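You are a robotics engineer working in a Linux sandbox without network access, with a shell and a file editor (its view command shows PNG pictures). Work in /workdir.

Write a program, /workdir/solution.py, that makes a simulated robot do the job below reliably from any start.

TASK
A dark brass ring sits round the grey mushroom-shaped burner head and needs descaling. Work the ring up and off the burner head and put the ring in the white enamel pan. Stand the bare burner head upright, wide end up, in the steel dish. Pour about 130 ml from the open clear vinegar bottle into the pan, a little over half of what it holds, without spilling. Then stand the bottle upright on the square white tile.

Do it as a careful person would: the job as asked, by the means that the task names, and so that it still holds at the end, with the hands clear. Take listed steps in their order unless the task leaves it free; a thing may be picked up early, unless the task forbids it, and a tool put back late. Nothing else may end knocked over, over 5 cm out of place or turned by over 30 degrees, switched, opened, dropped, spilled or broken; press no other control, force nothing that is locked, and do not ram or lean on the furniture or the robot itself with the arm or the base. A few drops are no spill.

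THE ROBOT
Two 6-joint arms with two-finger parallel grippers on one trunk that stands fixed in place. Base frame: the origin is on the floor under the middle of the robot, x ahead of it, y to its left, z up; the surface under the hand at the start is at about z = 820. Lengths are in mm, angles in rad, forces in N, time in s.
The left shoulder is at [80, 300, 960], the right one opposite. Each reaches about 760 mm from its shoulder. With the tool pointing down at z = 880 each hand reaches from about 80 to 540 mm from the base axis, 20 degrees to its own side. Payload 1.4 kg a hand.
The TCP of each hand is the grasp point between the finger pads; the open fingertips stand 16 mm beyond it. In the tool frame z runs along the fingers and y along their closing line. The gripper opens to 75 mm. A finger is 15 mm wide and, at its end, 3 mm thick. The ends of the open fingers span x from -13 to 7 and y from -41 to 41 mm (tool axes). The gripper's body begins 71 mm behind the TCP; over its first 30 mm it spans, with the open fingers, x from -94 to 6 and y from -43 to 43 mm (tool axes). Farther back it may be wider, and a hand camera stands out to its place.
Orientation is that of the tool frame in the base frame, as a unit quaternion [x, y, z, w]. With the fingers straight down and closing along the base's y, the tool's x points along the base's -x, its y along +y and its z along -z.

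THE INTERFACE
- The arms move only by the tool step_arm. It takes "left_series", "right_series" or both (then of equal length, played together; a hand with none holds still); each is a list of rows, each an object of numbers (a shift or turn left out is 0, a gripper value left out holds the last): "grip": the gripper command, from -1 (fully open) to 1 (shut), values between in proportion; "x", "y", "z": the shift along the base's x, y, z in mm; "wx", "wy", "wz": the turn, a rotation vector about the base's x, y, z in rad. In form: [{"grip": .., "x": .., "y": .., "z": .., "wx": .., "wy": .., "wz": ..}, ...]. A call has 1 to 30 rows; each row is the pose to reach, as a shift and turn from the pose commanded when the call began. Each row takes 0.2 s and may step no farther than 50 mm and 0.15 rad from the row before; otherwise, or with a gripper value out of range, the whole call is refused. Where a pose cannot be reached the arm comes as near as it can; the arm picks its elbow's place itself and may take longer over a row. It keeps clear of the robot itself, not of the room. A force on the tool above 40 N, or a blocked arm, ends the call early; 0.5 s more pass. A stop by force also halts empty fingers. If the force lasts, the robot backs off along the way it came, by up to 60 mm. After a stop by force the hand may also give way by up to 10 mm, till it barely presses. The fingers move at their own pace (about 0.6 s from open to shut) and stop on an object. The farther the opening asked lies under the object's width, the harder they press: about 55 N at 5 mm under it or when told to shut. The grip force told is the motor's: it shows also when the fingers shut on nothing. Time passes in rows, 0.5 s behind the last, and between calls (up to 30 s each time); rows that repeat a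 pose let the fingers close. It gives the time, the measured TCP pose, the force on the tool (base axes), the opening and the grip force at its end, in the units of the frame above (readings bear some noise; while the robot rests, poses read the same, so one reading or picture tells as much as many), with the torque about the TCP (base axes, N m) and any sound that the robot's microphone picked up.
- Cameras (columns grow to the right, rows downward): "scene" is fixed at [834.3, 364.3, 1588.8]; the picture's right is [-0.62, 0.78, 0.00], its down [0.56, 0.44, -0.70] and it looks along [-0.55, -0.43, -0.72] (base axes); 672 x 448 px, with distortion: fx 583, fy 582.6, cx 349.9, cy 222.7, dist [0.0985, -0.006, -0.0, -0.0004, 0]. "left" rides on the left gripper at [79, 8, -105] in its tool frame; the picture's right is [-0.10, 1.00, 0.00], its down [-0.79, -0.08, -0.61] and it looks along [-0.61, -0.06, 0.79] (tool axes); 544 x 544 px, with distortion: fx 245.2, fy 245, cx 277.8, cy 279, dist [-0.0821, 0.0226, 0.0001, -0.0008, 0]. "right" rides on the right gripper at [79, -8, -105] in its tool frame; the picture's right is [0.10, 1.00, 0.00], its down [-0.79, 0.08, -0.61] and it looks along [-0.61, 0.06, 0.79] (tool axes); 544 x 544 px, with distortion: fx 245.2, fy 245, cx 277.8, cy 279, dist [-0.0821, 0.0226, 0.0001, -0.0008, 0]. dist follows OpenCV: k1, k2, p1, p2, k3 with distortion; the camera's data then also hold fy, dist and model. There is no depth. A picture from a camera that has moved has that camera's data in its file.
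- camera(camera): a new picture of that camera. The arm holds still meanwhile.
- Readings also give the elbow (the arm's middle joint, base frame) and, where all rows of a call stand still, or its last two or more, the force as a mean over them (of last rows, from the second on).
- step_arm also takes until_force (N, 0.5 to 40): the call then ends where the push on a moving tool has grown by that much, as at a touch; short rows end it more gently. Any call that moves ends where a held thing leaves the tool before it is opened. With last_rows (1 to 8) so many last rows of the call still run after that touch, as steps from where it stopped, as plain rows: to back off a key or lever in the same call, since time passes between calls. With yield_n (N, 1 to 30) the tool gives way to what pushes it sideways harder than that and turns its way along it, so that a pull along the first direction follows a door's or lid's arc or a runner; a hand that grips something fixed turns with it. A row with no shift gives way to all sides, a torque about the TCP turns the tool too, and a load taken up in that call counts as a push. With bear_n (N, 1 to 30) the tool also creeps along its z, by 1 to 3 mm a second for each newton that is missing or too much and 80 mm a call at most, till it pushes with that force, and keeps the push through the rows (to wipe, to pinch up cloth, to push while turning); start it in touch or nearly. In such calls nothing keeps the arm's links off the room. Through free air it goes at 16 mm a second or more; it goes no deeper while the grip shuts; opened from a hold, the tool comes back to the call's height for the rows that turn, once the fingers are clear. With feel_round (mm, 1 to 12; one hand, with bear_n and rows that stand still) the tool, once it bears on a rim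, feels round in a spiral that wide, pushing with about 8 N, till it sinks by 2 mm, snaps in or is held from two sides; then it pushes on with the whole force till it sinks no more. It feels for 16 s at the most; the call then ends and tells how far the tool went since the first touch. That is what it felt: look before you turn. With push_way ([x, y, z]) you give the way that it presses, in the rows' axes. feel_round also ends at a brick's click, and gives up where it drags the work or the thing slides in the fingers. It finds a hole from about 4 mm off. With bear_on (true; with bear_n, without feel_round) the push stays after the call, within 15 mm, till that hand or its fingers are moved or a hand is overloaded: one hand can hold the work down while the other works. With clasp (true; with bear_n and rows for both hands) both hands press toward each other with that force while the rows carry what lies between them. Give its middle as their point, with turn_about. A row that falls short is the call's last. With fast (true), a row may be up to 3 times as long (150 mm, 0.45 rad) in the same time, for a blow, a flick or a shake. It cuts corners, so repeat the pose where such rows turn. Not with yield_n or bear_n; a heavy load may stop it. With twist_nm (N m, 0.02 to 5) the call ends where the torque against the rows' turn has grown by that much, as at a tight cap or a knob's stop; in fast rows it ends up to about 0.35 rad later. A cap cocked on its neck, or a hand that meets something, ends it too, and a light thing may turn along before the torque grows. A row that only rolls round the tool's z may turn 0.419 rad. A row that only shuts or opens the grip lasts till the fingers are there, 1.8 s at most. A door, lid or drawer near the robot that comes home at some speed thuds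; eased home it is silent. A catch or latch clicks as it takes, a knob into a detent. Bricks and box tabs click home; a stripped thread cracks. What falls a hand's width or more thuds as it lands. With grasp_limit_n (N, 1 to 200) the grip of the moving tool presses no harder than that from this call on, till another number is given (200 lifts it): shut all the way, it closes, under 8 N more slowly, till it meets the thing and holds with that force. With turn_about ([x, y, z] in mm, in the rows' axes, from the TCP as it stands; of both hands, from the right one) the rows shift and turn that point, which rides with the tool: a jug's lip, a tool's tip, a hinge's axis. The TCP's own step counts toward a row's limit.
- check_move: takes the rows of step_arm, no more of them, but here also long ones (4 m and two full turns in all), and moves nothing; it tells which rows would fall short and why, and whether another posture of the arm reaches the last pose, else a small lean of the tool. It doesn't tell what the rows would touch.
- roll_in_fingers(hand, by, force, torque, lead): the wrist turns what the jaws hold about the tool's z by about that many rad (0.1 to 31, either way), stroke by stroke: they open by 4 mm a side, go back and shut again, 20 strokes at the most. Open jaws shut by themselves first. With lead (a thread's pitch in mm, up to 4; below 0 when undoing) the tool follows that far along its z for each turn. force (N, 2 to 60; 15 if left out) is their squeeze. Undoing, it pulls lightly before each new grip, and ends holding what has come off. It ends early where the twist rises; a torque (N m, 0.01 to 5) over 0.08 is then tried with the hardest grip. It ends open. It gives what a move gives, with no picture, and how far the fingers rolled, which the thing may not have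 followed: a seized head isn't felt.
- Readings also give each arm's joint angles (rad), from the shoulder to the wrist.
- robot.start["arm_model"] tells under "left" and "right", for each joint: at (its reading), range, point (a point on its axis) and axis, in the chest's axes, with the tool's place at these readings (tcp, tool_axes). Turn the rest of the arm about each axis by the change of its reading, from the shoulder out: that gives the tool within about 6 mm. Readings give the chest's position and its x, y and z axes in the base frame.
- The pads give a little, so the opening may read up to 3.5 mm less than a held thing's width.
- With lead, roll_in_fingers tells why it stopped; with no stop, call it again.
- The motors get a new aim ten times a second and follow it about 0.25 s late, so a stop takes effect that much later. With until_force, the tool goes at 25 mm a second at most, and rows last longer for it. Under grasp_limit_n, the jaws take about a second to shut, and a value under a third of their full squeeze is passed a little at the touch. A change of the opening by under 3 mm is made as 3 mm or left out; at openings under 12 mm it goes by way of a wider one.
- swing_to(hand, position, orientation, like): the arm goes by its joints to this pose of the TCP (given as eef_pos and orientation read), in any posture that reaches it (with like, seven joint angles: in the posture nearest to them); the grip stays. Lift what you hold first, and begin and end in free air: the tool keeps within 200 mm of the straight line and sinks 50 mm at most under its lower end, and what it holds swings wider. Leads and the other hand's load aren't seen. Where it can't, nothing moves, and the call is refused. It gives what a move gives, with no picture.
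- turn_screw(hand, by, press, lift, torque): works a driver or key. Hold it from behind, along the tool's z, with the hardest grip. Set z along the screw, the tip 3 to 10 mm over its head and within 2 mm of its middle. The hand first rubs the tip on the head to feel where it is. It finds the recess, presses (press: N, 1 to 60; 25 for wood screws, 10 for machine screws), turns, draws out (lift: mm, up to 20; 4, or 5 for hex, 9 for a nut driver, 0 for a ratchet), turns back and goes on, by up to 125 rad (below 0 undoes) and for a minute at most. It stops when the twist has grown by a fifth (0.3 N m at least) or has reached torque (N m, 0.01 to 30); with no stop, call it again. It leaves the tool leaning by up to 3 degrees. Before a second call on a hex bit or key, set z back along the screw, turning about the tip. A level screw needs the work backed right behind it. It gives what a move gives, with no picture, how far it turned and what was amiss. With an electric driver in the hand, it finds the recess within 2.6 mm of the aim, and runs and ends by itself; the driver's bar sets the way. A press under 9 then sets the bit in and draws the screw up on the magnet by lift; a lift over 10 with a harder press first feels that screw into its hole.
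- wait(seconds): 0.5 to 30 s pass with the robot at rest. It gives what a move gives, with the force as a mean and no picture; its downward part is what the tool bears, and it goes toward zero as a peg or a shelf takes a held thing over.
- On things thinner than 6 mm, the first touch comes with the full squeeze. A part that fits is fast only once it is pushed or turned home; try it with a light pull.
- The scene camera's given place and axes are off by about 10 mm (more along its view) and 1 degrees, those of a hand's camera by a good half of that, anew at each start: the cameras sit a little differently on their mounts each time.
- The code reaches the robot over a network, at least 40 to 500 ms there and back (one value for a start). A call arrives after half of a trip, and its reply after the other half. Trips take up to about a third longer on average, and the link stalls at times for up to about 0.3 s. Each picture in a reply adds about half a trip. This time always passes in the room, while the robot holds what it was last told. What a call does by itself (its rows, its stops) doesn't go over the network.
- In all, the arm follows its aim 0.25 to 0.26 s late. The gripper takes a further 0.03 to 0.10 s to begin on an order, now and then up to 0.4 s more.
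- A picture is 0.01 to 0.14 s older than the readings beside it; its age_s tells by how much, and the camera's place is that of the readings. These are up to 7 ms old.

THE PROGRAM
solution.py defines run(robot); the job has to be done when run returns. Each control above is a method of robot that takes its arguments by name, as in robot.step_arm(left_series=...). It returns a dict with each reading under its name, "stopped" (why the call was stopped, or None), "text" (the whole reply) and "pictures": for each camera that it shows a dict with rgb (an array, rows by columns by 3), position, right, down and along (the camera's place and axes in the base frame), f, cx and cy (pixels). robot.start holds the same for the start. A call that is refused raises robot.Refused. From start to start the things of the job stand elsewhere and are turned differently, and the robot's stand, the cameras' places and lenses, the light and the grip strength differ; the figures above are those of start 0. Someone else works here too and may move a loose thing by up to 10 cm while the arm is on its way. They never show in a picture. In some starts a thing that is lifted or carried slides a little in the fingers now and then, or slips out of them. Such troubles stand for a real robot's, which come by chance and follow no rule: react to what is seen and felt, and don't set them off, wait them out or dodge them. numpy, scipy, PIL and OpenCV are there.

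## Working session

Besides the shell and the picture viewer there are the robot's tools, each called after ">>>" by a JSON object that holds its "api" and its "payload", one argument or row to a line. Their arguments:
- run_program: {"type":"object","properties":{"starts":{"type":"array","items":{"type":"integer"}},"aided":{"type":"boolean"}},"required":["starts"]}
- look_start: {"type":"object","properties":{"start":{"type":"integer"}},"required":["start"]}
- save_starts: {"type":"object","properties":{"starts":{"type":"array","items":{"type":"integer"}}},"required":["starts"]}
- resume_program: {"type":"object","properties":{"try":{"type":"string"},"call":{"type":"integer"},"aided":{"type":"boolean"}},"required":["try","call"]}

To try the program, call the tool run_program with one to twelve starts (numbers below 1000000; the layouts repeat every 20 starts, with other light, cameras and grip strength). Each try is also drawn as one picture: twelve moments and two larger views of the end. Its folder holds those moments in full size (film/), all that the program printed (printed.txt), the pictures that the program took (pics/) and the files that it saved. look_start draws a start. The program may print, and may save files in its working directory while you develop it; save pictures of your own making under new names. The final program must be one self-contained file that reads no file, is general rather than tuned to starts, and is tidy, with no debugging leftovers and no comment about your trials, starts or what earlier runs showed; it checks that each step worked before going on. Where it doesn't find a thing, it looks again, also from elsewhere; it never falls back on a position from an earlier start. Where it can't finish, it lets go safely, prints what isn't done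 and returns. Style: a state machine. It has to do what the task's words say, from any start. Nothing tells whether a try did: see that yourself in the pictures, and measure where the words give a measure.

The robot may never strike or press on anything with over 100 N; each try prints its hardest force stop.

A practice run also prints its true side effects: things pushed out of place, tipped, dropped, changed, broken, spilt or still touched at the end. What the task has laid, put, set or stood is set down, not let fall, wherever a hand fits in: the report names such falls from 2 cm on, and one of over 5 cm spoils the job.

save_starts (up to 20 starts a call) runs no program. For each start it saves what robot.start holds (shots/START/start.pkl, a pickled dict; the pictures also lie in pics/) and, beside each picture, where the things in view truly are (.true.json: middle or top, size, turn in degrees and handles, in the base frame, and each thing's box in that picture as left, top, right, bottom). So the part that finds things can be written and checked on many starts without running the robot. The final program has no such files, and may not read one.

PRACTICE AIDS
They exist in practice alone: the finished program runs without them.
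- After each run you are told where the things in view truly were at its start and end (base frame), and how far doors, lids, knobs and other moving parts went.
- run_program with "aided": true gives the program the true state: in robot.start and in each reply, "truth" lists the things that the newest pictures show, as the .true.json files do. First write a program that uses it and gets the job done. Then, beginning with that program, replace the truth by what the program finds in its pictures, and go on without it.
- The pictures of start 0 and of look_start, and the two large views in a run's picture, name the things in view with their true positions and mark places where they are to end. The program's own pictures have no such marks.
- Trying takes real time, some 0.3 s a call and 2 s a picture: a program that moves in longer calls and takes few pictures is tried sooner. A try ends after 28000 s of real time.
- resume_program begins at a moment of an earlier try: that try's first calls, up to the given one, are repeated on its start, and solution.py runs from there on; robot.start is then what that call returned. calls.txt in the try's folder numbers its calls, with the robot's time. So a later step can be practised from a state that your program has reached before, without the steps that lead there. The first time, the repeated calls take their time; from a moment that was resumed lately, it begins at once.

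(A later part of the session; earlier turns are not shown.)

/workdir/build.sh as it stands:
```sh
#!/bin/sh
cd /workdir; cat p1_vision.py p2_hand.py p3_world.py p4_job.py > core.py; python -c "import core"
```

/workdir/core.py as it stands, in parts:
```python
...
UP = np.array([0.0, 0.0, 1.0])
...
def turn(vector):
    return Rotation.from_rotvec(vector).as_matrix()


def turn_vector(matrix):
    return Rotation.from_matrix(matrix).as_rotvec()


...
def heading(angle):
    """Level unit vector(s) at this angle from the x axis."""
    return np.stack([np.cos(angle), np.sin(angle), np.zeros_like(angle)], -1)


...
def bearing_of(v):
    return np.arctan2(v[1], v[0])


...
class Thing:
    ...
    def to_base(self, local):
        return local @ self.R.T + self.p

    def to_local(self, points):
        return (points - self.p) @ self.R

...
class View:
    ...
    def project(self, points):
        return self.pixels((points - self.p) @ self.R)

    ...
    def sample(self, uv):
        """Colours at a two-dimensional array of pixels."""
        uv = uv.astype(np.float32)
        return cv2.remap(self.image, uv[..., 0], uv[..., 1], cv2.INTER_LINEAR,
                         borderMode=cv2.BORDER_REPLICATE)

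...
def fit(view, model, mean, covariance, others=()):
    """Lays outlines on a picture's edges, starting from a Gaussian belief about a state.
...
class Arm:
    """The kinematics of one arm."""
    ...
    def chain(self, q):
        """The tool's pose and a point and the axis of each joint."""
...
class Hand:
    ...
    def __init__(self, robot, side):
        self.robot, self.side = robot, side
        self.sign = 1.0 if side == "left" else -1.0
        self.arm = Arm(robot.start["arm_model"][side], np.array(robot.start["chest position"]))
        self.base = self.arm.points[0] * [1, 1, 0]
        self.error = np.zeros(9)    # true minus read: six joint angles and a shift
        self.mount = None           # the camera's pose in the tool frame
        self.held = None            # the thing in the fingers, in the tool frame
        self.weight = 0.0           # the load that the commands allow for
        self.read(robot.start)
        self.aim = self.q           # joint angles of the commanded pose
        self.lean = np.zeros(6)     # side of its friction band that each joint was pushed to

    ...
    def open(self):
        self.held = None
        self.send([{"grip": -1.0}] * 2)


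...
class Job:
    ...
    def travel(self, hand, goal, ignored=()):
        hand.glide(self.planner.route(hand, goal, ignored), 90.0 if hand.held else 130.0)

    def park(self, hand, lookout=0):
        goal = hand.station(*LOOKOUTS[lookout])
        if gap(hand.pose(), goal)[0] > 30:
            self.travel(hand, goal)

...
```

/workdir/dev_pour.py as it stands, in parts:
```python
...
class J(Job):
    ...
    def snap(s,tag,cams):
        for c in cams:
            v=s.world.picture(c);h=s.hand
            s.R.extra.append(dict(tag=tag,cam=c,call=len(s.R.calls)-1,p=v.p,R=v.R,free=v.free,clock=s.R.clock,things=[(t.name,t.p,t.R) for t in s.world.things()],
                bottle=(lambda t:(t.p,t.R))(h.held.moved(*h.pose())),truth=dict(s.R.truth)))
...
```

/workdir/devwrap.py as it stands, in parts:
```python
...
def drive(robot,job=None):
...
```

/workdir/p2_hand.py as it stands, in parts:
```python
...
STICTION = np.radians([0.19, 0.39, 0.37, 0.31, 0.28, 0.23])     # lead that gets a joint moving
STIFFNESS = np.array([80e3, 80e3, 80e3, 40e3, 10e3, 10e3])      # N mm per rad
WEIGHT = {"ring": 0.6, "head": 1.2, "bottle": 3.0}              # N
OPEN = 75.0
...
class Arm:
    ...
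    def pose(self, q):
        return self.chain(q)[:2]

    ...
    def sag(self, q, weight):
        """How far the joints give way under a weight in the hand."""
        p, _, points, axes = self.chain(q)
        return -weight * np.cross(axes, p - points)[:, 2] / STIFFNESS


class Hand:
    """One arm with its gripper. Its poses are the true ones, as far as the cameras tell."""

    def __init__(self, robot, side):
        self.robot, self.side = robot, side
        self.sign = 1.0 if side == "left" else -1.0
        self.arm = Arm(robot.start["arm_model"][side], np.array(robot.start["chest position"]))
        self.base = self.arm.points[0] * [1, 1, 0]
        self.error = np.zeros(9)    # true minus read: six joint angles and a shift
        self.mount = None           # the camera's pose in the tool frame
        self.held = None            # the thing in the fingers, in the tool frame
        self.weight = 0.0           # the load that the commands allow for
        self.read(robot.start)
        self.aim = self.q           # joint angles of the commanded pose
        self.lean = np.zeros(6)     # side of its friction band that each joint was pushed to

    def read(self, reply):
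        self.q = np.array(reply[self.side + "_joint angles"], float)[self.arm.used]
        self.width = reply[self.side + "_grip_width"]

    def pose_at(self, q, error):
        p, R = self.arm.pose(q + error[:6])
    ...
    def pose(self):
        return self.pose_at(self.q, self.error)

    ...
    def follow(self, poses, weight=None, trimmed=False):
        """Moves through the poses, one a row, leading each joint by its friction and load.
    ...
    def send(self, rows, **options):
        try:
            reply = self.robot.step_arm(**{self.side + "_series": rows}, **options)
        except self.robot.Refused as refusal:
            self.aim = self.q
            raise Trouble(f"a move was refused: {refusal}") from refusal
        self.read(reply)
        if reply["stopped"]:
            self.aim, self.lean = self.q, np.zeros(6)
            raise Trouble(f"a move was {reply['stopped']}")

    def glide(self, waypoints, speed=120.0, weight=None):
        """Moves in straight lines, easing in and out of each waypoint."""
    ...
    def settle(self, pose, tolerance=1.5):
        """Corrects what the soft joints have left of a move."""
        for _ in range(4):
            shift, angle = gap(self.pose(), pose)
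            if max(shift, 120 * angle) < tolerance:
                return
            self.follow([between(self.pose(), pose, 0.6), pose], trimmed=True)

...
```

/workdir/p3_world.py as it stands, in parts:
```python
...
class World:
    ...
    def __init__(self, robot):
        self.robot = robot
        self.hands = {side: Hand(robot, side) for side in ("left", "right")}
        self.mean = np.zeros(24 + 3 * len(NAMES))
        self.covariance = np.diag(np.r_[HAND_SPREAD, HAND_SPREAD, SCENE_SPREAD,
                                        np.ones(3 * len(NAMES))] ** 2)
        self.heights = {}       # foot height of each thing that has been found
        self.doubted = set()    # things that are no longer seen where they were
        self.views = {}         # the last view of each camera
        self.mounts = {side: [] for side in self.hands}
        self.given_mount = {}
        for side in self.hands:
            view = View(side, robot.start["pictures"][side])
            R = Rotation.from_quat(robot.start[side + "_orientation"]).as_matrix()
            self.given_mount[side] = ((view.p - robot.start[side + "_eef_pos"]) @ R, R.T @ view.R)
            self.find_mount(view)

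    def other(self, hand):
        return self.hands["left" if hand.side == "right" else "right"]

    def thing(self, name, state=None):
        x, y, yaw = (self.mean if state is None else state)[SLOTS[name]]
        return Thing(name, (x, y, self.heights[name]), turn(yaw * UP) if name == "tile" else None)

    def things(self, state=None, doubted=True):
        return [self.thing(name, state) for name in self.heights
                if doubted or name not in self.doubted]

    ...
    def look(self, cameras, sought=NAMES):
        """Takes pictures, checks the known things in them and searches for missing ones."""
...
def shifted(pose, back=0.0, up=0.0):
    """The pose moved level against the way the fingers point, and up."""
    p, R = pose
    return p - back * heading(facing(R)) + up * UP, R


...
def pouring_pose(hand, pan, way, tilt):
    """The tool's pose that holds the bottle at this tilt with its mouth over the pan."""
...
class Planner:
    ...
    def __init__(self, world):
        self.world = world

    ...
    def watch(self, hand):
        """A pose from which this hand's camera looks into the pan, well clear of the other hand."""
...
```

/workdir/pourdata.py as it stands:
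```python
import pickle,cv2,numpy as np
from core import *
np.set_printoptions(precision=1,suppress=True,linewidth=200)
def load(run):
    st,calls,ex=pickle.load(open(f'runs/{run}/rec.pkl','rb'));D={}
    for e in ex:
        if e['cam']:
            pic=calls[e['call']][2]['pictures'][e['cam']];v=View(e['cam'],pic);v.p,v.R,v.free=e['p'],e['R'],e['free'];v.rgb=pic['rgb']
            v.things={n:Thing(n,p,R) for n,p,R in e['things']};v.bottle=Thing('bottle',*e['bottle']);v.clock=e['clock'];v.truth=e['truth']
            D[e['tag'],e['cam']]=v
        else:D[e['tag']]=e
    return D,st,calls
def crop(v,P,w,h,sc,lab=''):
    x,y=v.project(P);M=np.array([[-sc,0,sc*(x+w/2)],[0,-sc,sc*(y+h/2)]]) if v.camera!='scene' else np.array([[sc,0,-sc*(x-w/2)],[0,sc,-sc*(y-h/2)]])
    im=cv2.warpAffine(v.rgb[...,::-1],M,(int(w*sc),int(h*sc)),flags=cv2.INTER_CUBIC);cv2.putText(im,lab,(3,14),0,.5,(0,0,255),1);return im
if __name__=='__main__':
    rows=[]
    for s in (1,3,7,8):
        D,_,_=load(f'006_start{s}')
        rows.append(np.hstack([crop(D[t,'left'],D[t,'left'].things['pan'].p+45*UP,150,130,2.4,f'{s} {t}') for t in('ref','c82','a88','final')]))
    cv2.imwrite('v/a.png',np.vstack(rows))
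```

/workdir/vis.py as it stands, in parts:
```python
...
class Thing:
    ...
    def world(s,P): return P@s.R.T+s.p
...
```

View /workdir/v/a.png

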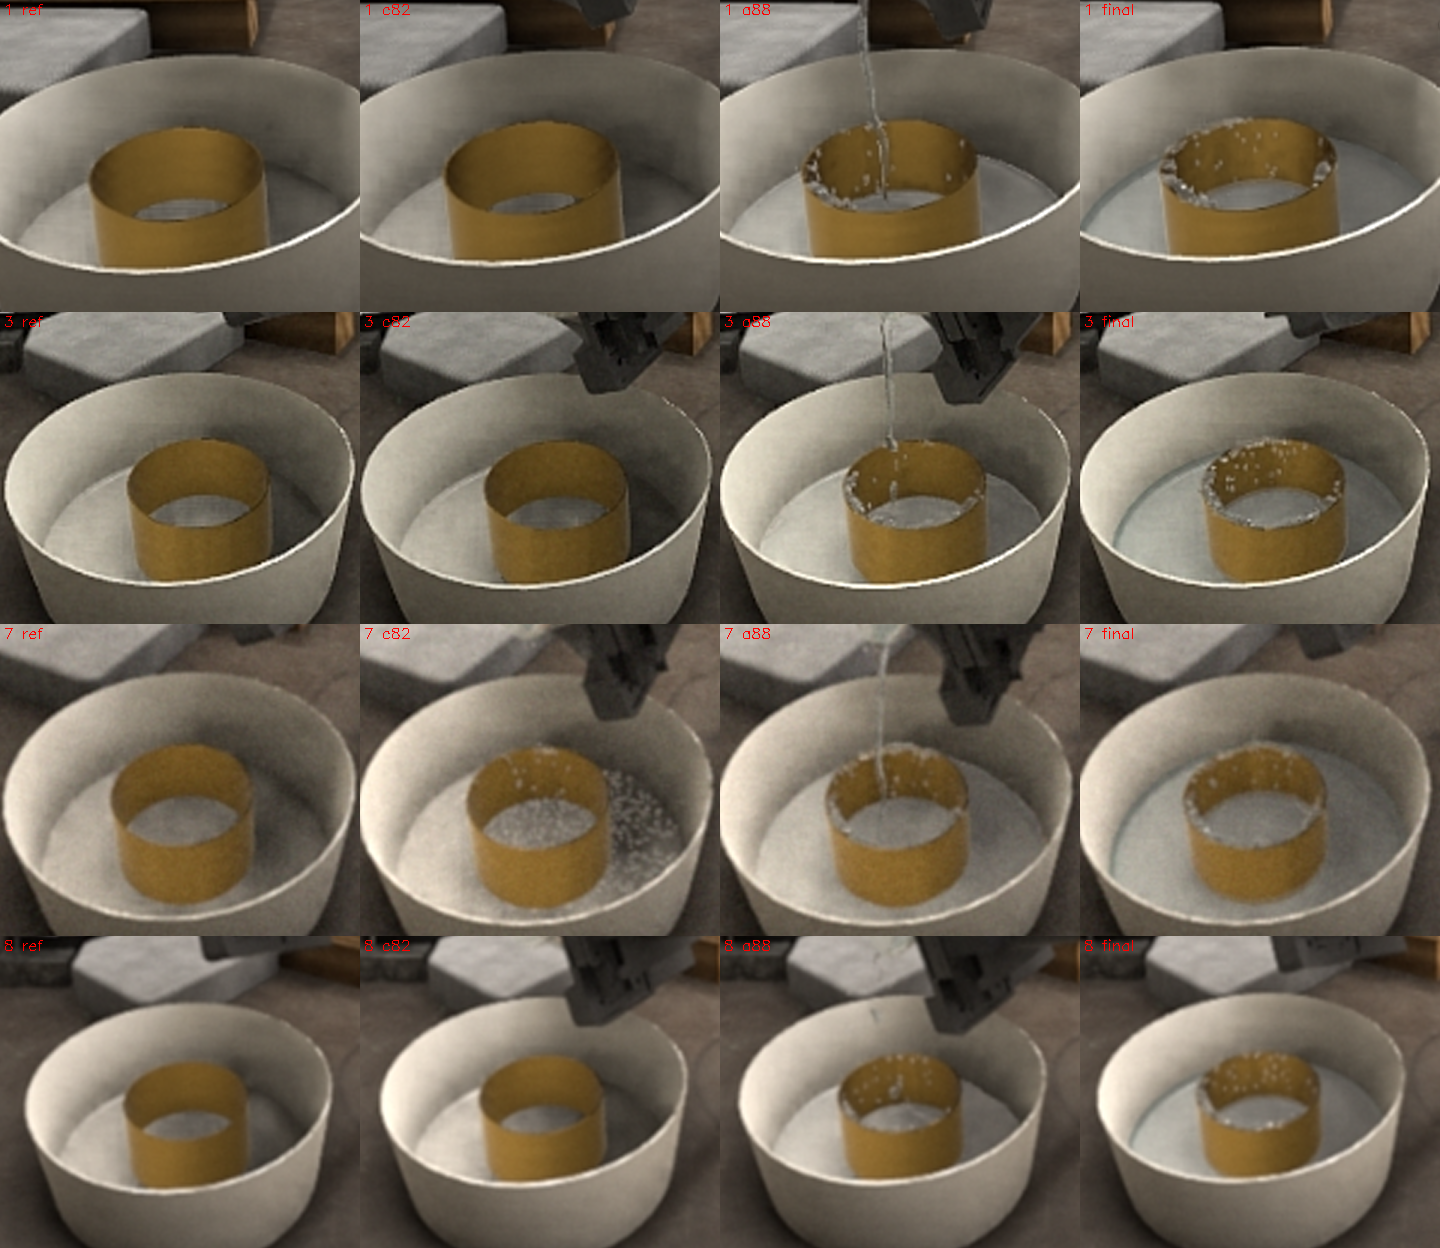

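```bash
cd /workdir; cat > ana8.py <<'E'
from pourdata import *
rows=[]
for s in (1,3,7,8):
    D,st,calls=load(f'006_start{s}')
    print(s,[np.round(r['pictures']['left']['position'],1).tolist() for n,k,r in calls if n=='camera' and k['camera']=='left'][-36:-1:8])
    rows.append(np.hstack([crop(D[t,'right'],D[t,'right'].bottle.to_base(75*UP),w,300,1.,f'{s} {t}') for t,w in(('lifted',170),('before',170),('t40',170),('t60',170),('ref',170),('c86',170),('c92',170),('u40',170),('after',170))]))
cv2.imwrite('v/a.png',np.vstack(rows))
E
python ana8.py
```

```text
1 [[546.4, 219.9, 978.6], [545.7, 219.5, 976.0], [545.5, 219.5, 975.2], [545.5, 219.0, 974.2], [545.7, 219.0, 973.7]]
3 [[502.4, 194.8, 1039.0], [502.7, 194.0, 1039.2], [502.9, 193.7, 1039.0], [503.2, 193.4, 1038.2], [503.1, 193.3, 1038.1]]
7 [[443.2, 144.0, 1066.6], [443.3, 143.2, 1066.6], [443.6, 142.7, 1066.4], [443.7, 142.4, 1066.2], [443.8, 142.2, 1065.9]]
8 [[460.3, 129.0, 1068.4], [460.3, 128.3, 1067.3], [460.3, 128.0, 1066.4], [460.1, 127.9, 1065.7], [460.7, 127.6, 1065.3]]
```

View /workdir/v/a.png

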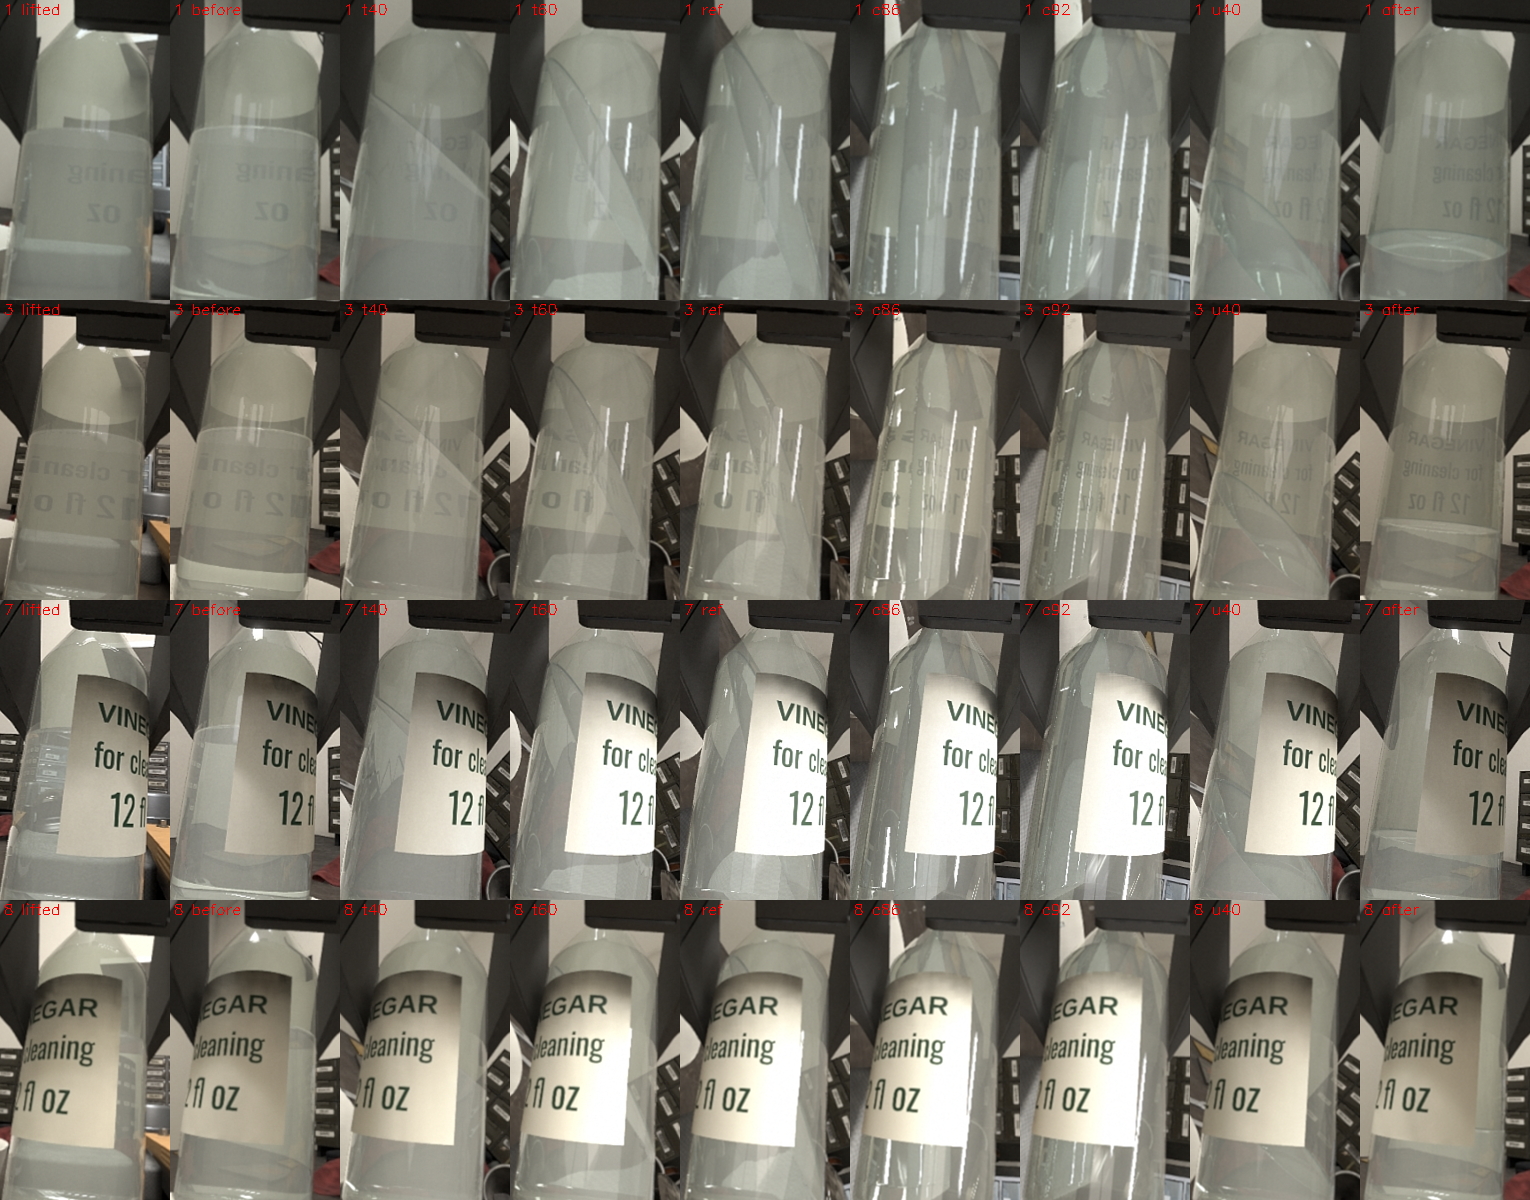

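```bash
cd /workdir; cat > ana9.py <<'E'
from pourdata import *
def realign(v):
    p,R=v.p,v.R;T=[t for t in v.things.values() if t.name in('pan','dish','tile')]
    fit(v,lambda x:((p+x[3:],R@turn(x[:3])),T),np.zeros(6),np.diag(np.r_[[.008]*3,[3]*3]**2))
def unwrap(v,c,rad,zs,angs):
    b=bearing_of(c-v.p);P=c+rad[:,None,None]*heading(b+angs)[None]+zs[:,None,None]*UP
    return v.sample(v.project(P))
if __name__=='__main__':
  rows=[]
  for s in (1,3,7,8):
    D,st,calls=load(f'006_start{s}');r=[]
    for t in('ref','c84','c86','c88','c90','final'):
        v=D[t,'left'];realign(v);zs=np.arange(40,-8,-.33)
        a=unwrap(v,v.things['ring'].p,np.full(len(zs),32.),zs,np.radians(np.arange(-60,60,.5)))
        b=unwrap(v,v.things['pan'].p+4*UP,np.interp(zs,(0,51),(72,80)),zs,np.radians(np.arange(-100,100,200/240)))
        b=np.clip((b-b.mean(2,keepdims=True))*2+(b-.5)*1.5+.5,0,1)
        im=np.ascontiguousarray((np.vstack([a,b])*255).astype(np.uint8)[...,::-1])
        for z in(0,10):
            for o in(0,len(zs)):y=int((40-z)/.33)+o;im[y,::6]=(0,0,255)
        cv2.putText(im,f'{s} {t}',(3,14),0,.5,(0,0,255),1);r.append(im)
    rows.append(np.hstack(r))
  cv2.imwrite('v/a.png',np.vstack(rows))
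E
python ana9.py
```

```text
(no output)
```

View /workdir/v/a.png

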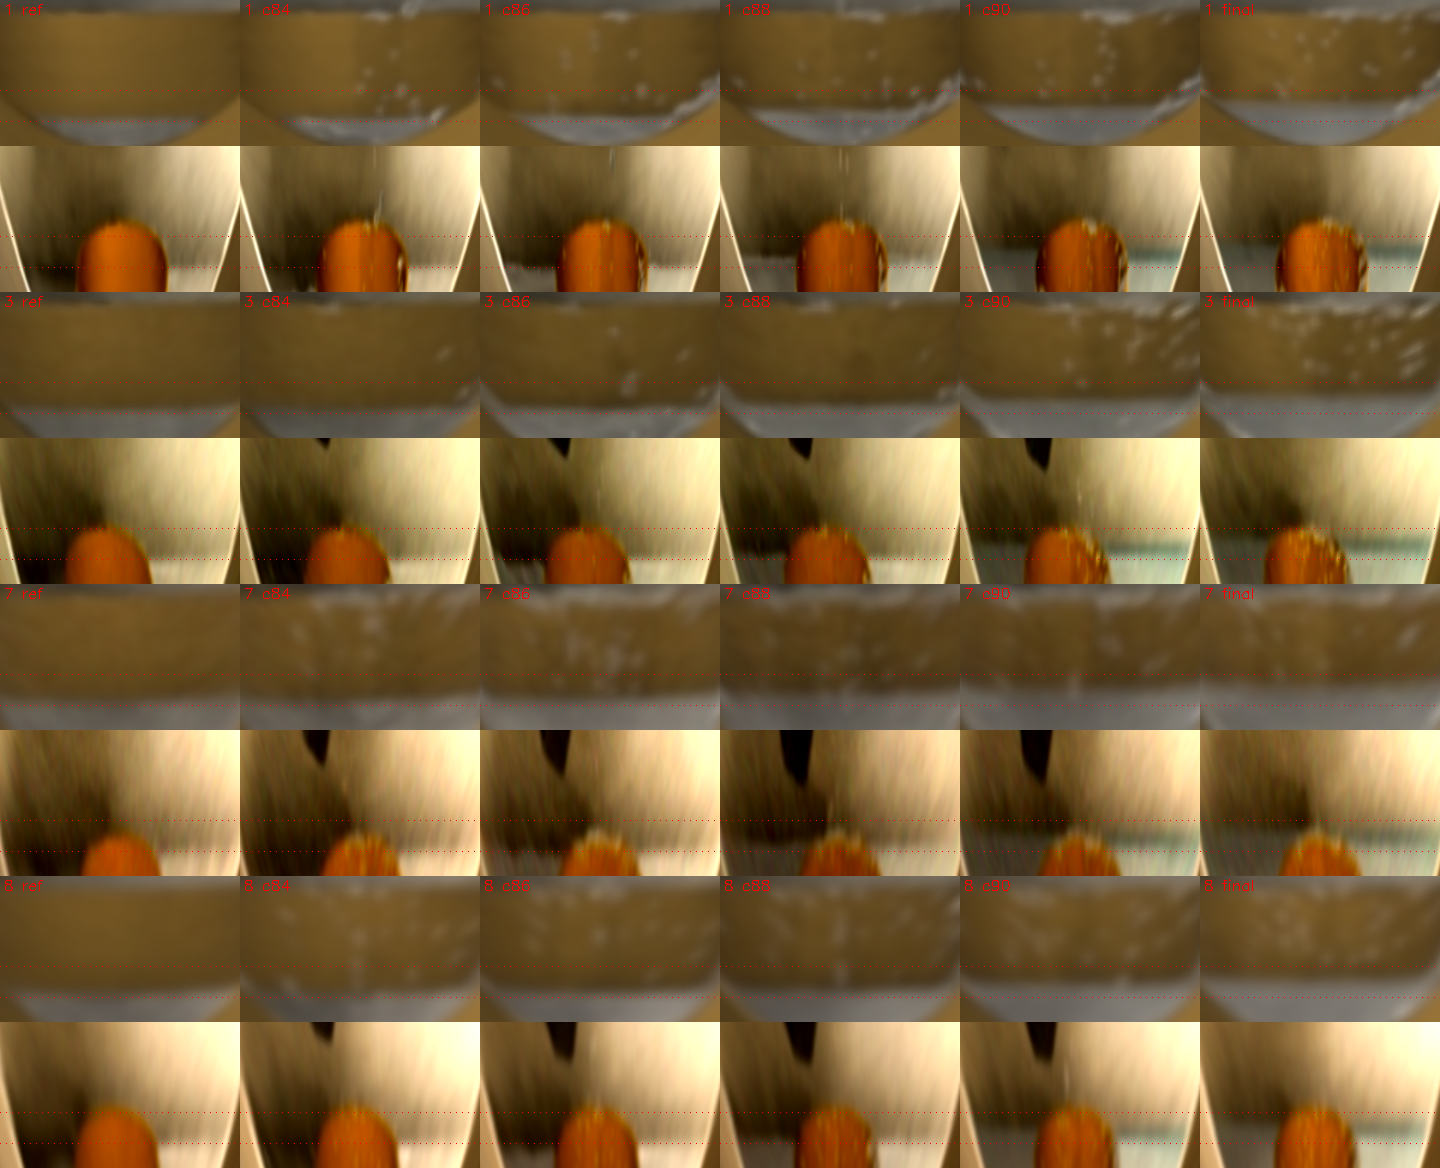

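```bash
cd /workdir; cat > ana10.py <<'E'
from pourdata import *
np.set_printoptions(precision=2)
def near_wall(v,zs=np.arange(125,5,-.25),angs=np.radians(np.arange(-75,75,1.)),r=29.5):
    b=v.bottle;e=b.to_local(v.p);P=b.to_base(r*heading(bearing_of(e)+angs)[None]+zs[:,None,None]*UP)
    a=v.sample(v.project(P));g=a.mean(2);g=(g-cv2.GaussianBlur(g,(0,0),14))*5+.5
    im=np.ascontiguousarray((np.clip(np.dstack([g]*3),0,1)*255).astype(np.uint8))
    for z in range(10,125,10):
        y=int((125-z)*4);im[y,:12]=im[y,-12:]=(0,0,255);cv2.putText(im,str(z),(13,y+4),0,.35,(0,0,255),1)
    return im
if __name__=='__main__':
  ims=[]
  for s in (1,3,7,8):
    D,st,calls=load(f'006_start{s}');a=Arm(st['arm_model']['right'],st['chest position'])
    for w,t in(('w0','before'),('w1','after')):
        print(s,w,'lead4 mrad',D[w]['lead'][:,3]*1e3,'sag',D[w]['sag'][3]*1e3)
        ex=pickle.load(open(f'runs/006_start{s}/rec.pkl','rb'))[2];c=[e['call'] for e in ex if e['tag']==t][0];T=[]
        for n,k,r in calls[c-6:c]:
            q=np.array(r['right_joint angles'])[a.used];p,R,P,A=a.chain(q);J=np.vstack([np.cross(A,p-P).T/1000,A.T]);T.append(J.T@np.r_[r['right_force'],r['right_torque']])
        T=np.array(T);print('     tau4',T[:,3],'mean tau',T.mean(0),'F',np.mean([r['right_force'] for n,k,r in calls[c-6:c]],0))
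        ims.append(near_wall(D[t,'right']))
  cv2.imwrite('v/a.png',np.hstack(ims))
E
python ana10.py
```

```text
1 w0 lead4 mrad [-27.92 -53.48 -36.9  -50.48 -52.9  -67.48] sag 4.9623627866809485
     tau4 [ 1.41 -0.48  1.09 -0.44  0.84  0.41] mean tau [0.09 1.73 1.12 0.47 0.09 0.01] F [ 0.53  0.5  -2.75]
1 w1 lead4 mrad [ -2.84 -34.19  -2.99 -23.18 -12.05 -23.18] sag 4.980743264138828
     tau4 [ 0.61 -0.35  0.93  1.27  1.42 -0.16] mean tau [ 0.28  1.08  1.14  0.62 -0.11  0.05] F [-2.03 -0.58 -1.98]
3 w0 lead4 mrad [-28.03 -63.84 -46.02 -51.82 -51.   -40.82] sag 4.7103462044326925
     tau4 [ 2.29 -0.26  0.39 -0.65  0.7   1.49] mean tau [-0.04  1.59  1.26  0.66  0.03  0.04] F [-1.3  -0.62 -2.53]
3 w1 lead4 mrad [-11.21 -26.83 -20.2  -26.83  -4.46 -25.84] sag 4.829721351916482
     tau4 [1.78 0.46 1.51 0.86 0.03 0.52] mean tau [ 0.02  1.09  1.23  0.86 -0.19  0.06] F [-3.7  -1.75 -2.  ]
7 w0 lead4 mrad [-34.01 -57.7  -35.99 -50.69 -40.02 -59.7 ] sag 4.699741222032388
     tau4 [ 0.91  0.18  1.03 -0.42  0.98  0.24] mean tau [-0.05  1.41  1.11  0.49  0.08 -0.01] F [-0.08 -0.13 -2.55]
7 w1 lead4 mrad [ -7.25 -24.01 -11.33 -31.01  -7.32 -24.01] sag 4.950557458320952
     tau4 [ 0.17 -0.17  0.65  0.23  0.53 -0.36] mean tau [ 0.32  0.5   0.39  0.18 -0.07  0.01] F [-0.17  0.48 -0.85]
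8 w0 lead4 mrad [-44.32 -50.98 -48.3  -68.98 -48.32 -64.99] sag 4.7727632217033085
     tau4 [ 1.14 -0.22  2.31 -0.2   0.12  0.71] mean tau [-0.13  1.56  1.28  0.64  0.05  0.  ] F [-1.13 -0.65 -2.53]
8 w1 lead4 mrad [-24.8  -33.91 -10.84 -33.91 -11.03 -28.9 ] sag 4.884760670527129
     tau4 [ 1.97 -0.22  1.82 -0.35  0.68 -0.31] mean tau [ 0.13  1.22  1.09  0.6  -0.06  0.02] F [-1.68 -0.47 -2.08]
```

View /workdir/v/a.png

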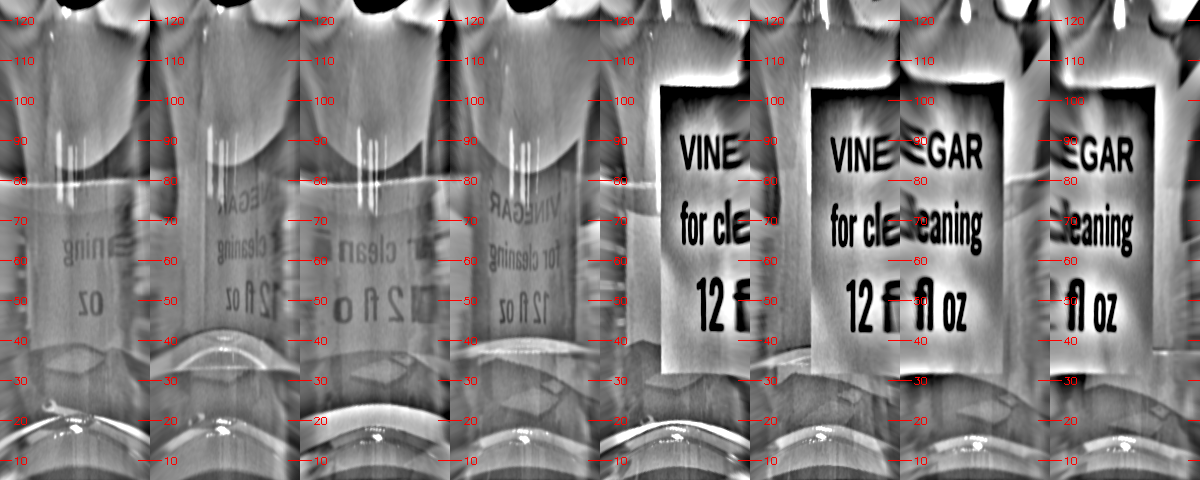

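```bash
cd /workdir; python - <<'E'
s=open('/workdir/p2_hand.py').read()
s=s.replace('''        self.read(reply)
        if reply["stopped"]:''','''        self.on_reply(reply)
        if reply["stopped"]:''').replace('''    def __init__(self, robot, side):
        self.robot, self.side = robot, side
''','''    def __init__(self, robot, side, on_reply):
        self.robot, self.side, self.on_reply = robot, side, on_reply
''').replace("STIFFNESS = np.array([80e3, 80e3, 80e3, 40e3, 10e3, 10e3]) ","STIFFNESS = np.array([80e3, 80e3, 80e3, 10e3, 10e3, 10e3]) ").replace('WEIGHT = {"ring": 0.6, "head": 1.2, "bottle": 3.0}','WEIGHT = {"ring": 0.6, "head": 1.0, "bottle": 2.5}')
open('/workdir/p2_hand.py','w').write(s)
s=open('/workdir/p3_world.py').read()
s=s.replace("Hand(robot, side) for","Hand(robot, side, self.read) for").replace('''    def other(self, hand):''','''    def read(self, reply):
        for hand in self.hands.values():
            hand.read(reply)

    def other(self, hand):''')
open('/workdir/p3_world.py','w').write(s)
E
./build.sh
cat > dev_weigh.py <<'E'
from dev_pour import *
class W(J):
    def weigh(s,tag):
        h=s.hand;o=[];F=[]
        h.glide([s.wpose],40.);h.settle(s.wpose)
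        for k in range(8):
            h.glide([shifted(s.wpose,up=20*((k+1)%2))],40.);o.append(h.aim-h.q)
        d=[]
        for rep in range(3):
            base=h.aim;p0,R0=h.arm.pose(base);rows=[]
            for k in range(15):
                p,R=h.arm.pose(base+(-1)**(k+rep)*(1-k/14)*np.array([0,.014,.014,.022,.012,0]))
                rows+=[dict(zip(("x","y","z","wx","wy","wz"),map(float,np.r_[p-p0,turn_vector(R@R0.T)])))]*2
            h.send(rows);d.append(h.aim-h.q)
        c=[]
        for k in range(5):
            r=s.robot.wait(seconds=30);s.world.read(r);c.append(h.aim-h.q);F.append(r[h.side+'_force']+r[h.side+'_torque'])
        s.R.extra.append(dict(tag=tag,cam=None,lead=np.array(o),dither=np.array(d),creep=np.array(c),F=np.array(F),sag=h.arm.sag(h.q,1.)))
    def pour(s):
        h=s.hand;w=s.world;o=w.other(h)
        way=s.planner.pour(h)
        at=lambda d:pouring_pose(h,w.thing('pan'),way,np.radians(d))
        def tilt(a,b,rate):
            h.follow([at(d) for d in np.linspace(a,b,2+int(abs(b-a)/rate/.2))[1:]],trimmed=True)
        s.wpose=at(0);s.travel(h,at(0));s.look(h);s.weigh('w0');s.snap('l0',[h.side]);watch=None
        for k,last in enumerate((92,104),1):
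            tilt(0,68,15);h.settle(at(68));s.travel(o,watch or s.planner.watch(o));s.look(h);s.snap('ref%d'%k,[o.side])
            tilt(68,80,5);tilt(80,last,1.5);w.read(s.robot.wait(seconds=10));s.snap('top%d'%k,[o.side,h.side])
            tilt(last,68,10);w.read(s.robot.wait(seconds=2));s.snap('pool%d'%k,[o.side]);s.park(o);tilt(68,0,15)
            h.weight=(1.2,.5)[k-1];s.weigh('w%d'%k);s.snap('l%d'%k,[h.side])
        s.poured=True
        return s.carry
    def run(s):
        super().run();s.travel(s.hand,s.wpose);s.weigh('w3');s.park(s.hand)
E
cat > solution.py <<'E'
import sys; sys.path.insert(0,'/workdir')
import devwrap,dev_weigh
def run(robot): devwrap.drive(robot,dev_weigh.W)
E
```

```text
(no output)
```

>>> {"api": "run_program", "payload": {
  "starts": [2,16],
  "aided": true
}}

```text
start 2: the program ran to its end; ended at 1006 s after 235 calls; force stops 0; side effects: none; picture: runs/007_start2/film.png
truly, at the start (base frame, mm): brass collar middle [500.0, 0.0, 837.0], turned -90.0 degrees; enamel soaking pan middle [630.0, 10.0, 848.0], turned -90.0 degrees; stove burner head middle [500.0, 0.0, 845.0], turned -90.0 degrees; steel parts dish middle [505.0, 202.0, 841.0], turned -160.0 degrees; vinegar bottle middle [582.0, -169.0, 907.0], turned -93.0 degrees; glue drip tile middle [473.0, -273.0, 823.0], turned 113.0 degrees; vinegar bottle cap middle [560.0, -250.0, 827.0], turned -90.0 degrees; vice jaw middle [418.0, 480.0, 890.0], slid to 0.0 (shut 0.0, open 80.0); vice screw bar middle [343.0, 480.0, 866.0], turned to 0.0 degrees (shut 0.0, open 200.0); half-inch spanner middle [742.0, 170.0, 823.0], turned 1.0 degrees; three-eighths spanner middle [742.0, 120.0, 823.0], turned -6.0 degrees; pressure lantern middle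 [790.0, -350.0, 1052.0], turned -90.0 degrees; plywood work stand middle [800.0, -369.0, 852.0], turned -84.0 degrees; looped generator tube middle [780.0, -354.0, 1069.0], turned -90.0 degrees; lantern bail middle [820.0, -392.0, 1003.0], turned to -0.0 degrees (shut 0.0, open 160.0); hard foam pad middle [830.0, -128.0, 840.0], turned -90.0 degrees
truly, at the end (base frame, mm): brass collar middle [631.0, 12.0, 841.0], turned -102.0 degrees; enamel soaking pan middle [630.0, 10.0, 848.0], turned -90.0 degrees; stove burner head middle [507.0, 203.0, 859.0], turned -88.0 degrees; steel parts dish middle [505.0, 202.0, 841.0], turned -160.0 degrees; vinegar bottle middle [480.0, -273.0, 913.0], turned -103.0 degrees; glue drip tile middle [473.0, -273.0, 823.0], turned 114.0 degrees; vinegar bottle cap middle [560.0, -250.0, 827.0], turned -90.0 degrees; vice jaw middle [418.0, 480.0, 890.0], slid to 0.0 (shut 0.0, open 80.0); vice screw bar middle [343.0, 480.0, 866.0], turned to 0.0 degrees (shut 0.0, open 200.0); filler cap middle [713.0, -353.0, 968.0], turned -90.0 degrees; looped generator tube middle [780.0, -354.0, 1069.0], turned -90.0 degrees; lantern mantle middle [801.0, -326.0, 1089.0], turned -90.0 degrees; generator jam nut middle [792.0, -356.0, 1023.0], turned to 0.0 degrees (shut 0.0, open 1440.0)
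truly, parts that move: vice jaw slides from 0 (shut) to 80 (open) mm: 0 at the start, 0 to 0 on the way, 0 at the end; vice screw bar turns from 0 (shut) to 200 (open) degrees: 0 at the start, 0 to 0 on the way, 0 at the end; lantern bail turns from 0 (shut) to 160 (open) degrees: -0 at the start, -0 to -0 on the way, -0 at the end; generator jam nut turns from 0 (shut) to 1440 (open) degrees: 0 at the start, 0 to 0 on the way, 0 at the end; left mantle holder turns from 0 (shut) to 8 (open) degrees: 0 at the start, 0 to 0 on the way, 0 at the end; fuel valve wheel turns from 0 (shut) to 180 (open) degrees: 0 at the start, 0 to 0 on the way, 0 at the end

start 16: the program ran to its end; ended at 1038 s after 221 calls; force stops 0; side effects: none; picture: runs/007_start16/film.png
truly, at the start (base frame, mm): brass collar middle [500.0, 0.0, 837.0], turned -90.0 degrees; enamel soaking pan middle [630.0, 10.0, 848.0], turned -90.0 degrees; stove burner head middle [500.0, 0.0, 845.0], turned -90.0 degrees; steel parts dish middle [442.0, 188.0, 841.0], turned 105.0 degrees; vinegar bottle middle [569.0, -167.0, 907.0], turned 141.0 degrees; glue drip tile middle [418.0, -162.0, 823.0], turned 154.0 degrees; vinegar bottle cap middle [560.0, -250.0, 827.0], turned -90.0 degrees; vice jaw middle [418.0, 480.0, 890.0], slid to 0.0 (shut 0.0, open 80.0); vice screw bar middle [343.0, 480.0, 866.0], turned to 0.0 degrees (shut 0.0, open 200.0); filler cap middle [713.0, -353.0, 968.0], turned -90.0 degrees; half-inch spanner middle [742.0, 170.0, 823.0], turned 1.0 degrees; three-eighths spanner middle [742.0, 120.0, 823.0], turned -6.0 degrees; pressure lantern middle [790.0, -350.0, 1052.0], turned -90.0 degrees; plywood work stand middle [800.0, -369.0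, 852.0], turned -84.0 degrees; fuel valve wheel middle [804.0, -426.0, 989.0], turned to 0.0 degrees (shut 0.0, open 180.0); lantern bail middle [820.0, -392.0, 1003.0], turned to -0.0 degrees (shut 0.0, open 160.0)
truly, at the end (base frame, mm): brass collar middle [633.0, 10.0, 841.0], turned -99.0 degrees; enamel soaking pan middle [630.0, 10.0, 848.0], turned -90.0 degrees; stove burner head middle [442.0, 190.0, 859.0], turned -92.0 degrees; steel parts dish middle [442.0, 188.0, 841.0], turned 105.0 degrees; vinegar bottle middle [424.0, -157.0, 913.0], turned 160.0 degrees; glue drip tile middle [418.0, -162.0, 823.0], turned 154.0 degrees; vinegar bottle cap middle [560.0, -250.0, 827.0], turned -90.0 degrees; vice jaw middle [418.0, 480.0, 890.0], slid to 0.0 (shut 0.0, open 80.0); vice screw bar middle [343.0, 480.0, 866.0], turned to 0.0 degrees (shut 0.0, open 200.0); filler cap middle [713.0, -353.0, 968.0], turned -90.0 degrees; looped generator tube middle [780.0, -354.0, 1069.0], turned -90.0 degrees; lantern mantle middle [801.0, -326.0, 1089.0], turned -90.0 degrees
truly, parts that move: vice jaw slides from 0 (shut) to 80 (open) mm: 0 at the start, 0 to 0 on the way, 0 at the end; vice screw bar turns from 0 (shut) to 200 (open) degrees: 0 at the start, 0 to 0 on the way, 0 at the end; fuel valve wheel turns from 0 (shut) to 180 (open) degrees: 0 at the start, 0 to 0 on the way, 0 at the end; lantern bail turns from 0 (shut) to 160 (open) degrees: -0 at the start, -0 to -0 on the way, -0 at the end; generator jam nut turns from 0 (shut) to 1440 (open) degrees: 0 at the start, 0 to 0 on the way, 0 at the end; left mantle holder turns from 0 (shut) to 8 (open) degrees: 0 at the start, 0 to 0 on the way, 0 at the end
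```

```bash
cd /workdir; cat > ana11.py <<'E'
from ana10 import *
from ana9 import realign,unwrap
ims=[];pools=[]
for s in (2,16):
    D,st,calls=load(f'007_start{s}')
    for k in range(4):
        e=D['w%d'%k];g=-e['sag'][1:4]
        print(s,k,'N by j2,j3,j4: updown',e['lead'].mean(0)[1:4]/g,'dither j4',e['dither'][:,3]/g[2],'creep',e['creep'][-1,1:4]/g,'j4',e['creep'][:,3]/g[2],'Fz',e['F'][:,2],'F',e['F'][-1])
        if k<3:ims.append(near_wall(D['l%d'%k,'right'],zs=np.arange(125,-5,-.25)))
    r=[]
    for t in('ref1','pool1','ref2','pool2'):
        v=D[t,'left'];realign(v);zs=np.arange(40,-8,-.33)
        a=unwrap(v,v.things['ring'].p,np.full(len(zs),32.),zs,np.radians(np.arange(-60,60,120/225)))[:,:225]
        b=unwrap(v,v.things['pan'].p+4*UP,np.interp(zs,(0,51),(72,80)),zs,np.radians(np.arange(-100,100,200/225)))[:,:225]
        b=np.clip((b-b.mean(2,keepdims=True))*2+(b-.5)*1.5+.5,0,1)
        im=np.ascontiguousarray((np.vstack([a,b])*255).astype(np.uint8)[...,::-1])
        for z in(0,5,10,15):
            for o in(0,len(zs)):y=int((40-z)/.33)+o;im[y,::6]=(0,0,255)
        cv2.putText(im,f'{s} {t}',(3,14),0,.5,(0,0,255),1);r.append(im)
    pools.append(np.hstack(r))
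cv2.imwrite('v/a.png',cv2.resize(np.vstack([np.hstack(ims)]+pools),None,fx=1.3,fy=1.3))
E
python ana11.py
```

```text
2 0 N by j2,j3,j4: updown [2.71 2.81 2.41] dither j4 [2.64 2.39 2.19] creep [2.   3.98 2.14] j4 [2.19 2.14 2.14 2.14 2.14] Fz [-2.1 -1.9 -2.7 -3.  -2. ] F [ 0.5   0.4  -2.   -0.01  0.01 -0.02]
2 1 N by j2,j3,j4: updown [1.56 1.42 1.24] dither j4 [1.19 1.14 1.14] creep [0.57 2.86 0.93] j4 [1.04 1.04 1.04 0.93 0.93] Fz [-0.2  0.2 -0.9 -0.6 -1.2] F [ 0.    0.2  -1.2   0.01  0.02 -0.01]
2 2 N by j2,j3,j4: updown [0.59 1.67 0.26] dither j4 [0.5  0.25 0.3 ] creep [0.3  1.48 0.25] j4 [0.3  0.3  0.25 0.25 0.25] Fz [-0.8 -1.4 -0.9 -0.9  0.1] F [ 0.1  -0.7   0.1   0.01  0.03  0.02]
2 3 N by j2,j3,j4: updown [ 0.07 -0.1   0.22] dither j4 [-0.12  0.33 -0.12] creep [-0.46  0.91 -0.12] j4 [-0.12 -0.12 -0.12 -0.12 -0.12] Fz [ 0.   0.6  0.5 -0.3 -0.3] F [-0.6  -0.4  -0.3   0.03 -0.02 -0.03]
16 0 N by j2,j3,j4: updown [2.99 2.84 2.49] dither j4 [2.25 2.35 2.77] creep [2.31 3.42 2.51] j4 [2.72 2.61 2.51 2.51 2.51] Fz [-2.2 -1.5 -1.7 -1.8 -2.9] F [-0.1  -0.3  -2.9  -0.01  0.03  0.02]
16 1 N by j2,j3,j4: updown [2.38 0.72 1.57] dither j4 [1.65 1.39 1.55] creep [1.42 0.63 1.65] j4 [1.55 1.65 1.65 1.65 1.65] Fz [-1.2 -1.2 -1.2 -1.7 -1. ] F [ 0.2  -0.5  -1.    0.01  0.03  0.  ]
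16 2 N by j2,j3,j4: updown [0.83 0.78 0.38] dither j4 [0.59 0.54 0.54] creep [0.57 0.11 0.54] j4 [0.54 0.54 0.54 0.54 0.54] Fz [ 0.4 -1.3 -0.5 -0.7 -0.7] F [-0.1  -0.4  -0.7   0.01  0.    0.05]
16 3 N by j2,j3,j4: updown [ 0.83  0.3  -0.15] dither j4 [ 0.05 -0.16  0.16] creep [ 0.09  0.25 -0.05] j4 [ 0.16  0.05  0.05  0.05 -0.05] Fz [-0.2 -0.6  0.8 -0.3 -0.7] F [ 0.    0.2  -0.7   0.01  0.01 -0.02]
```

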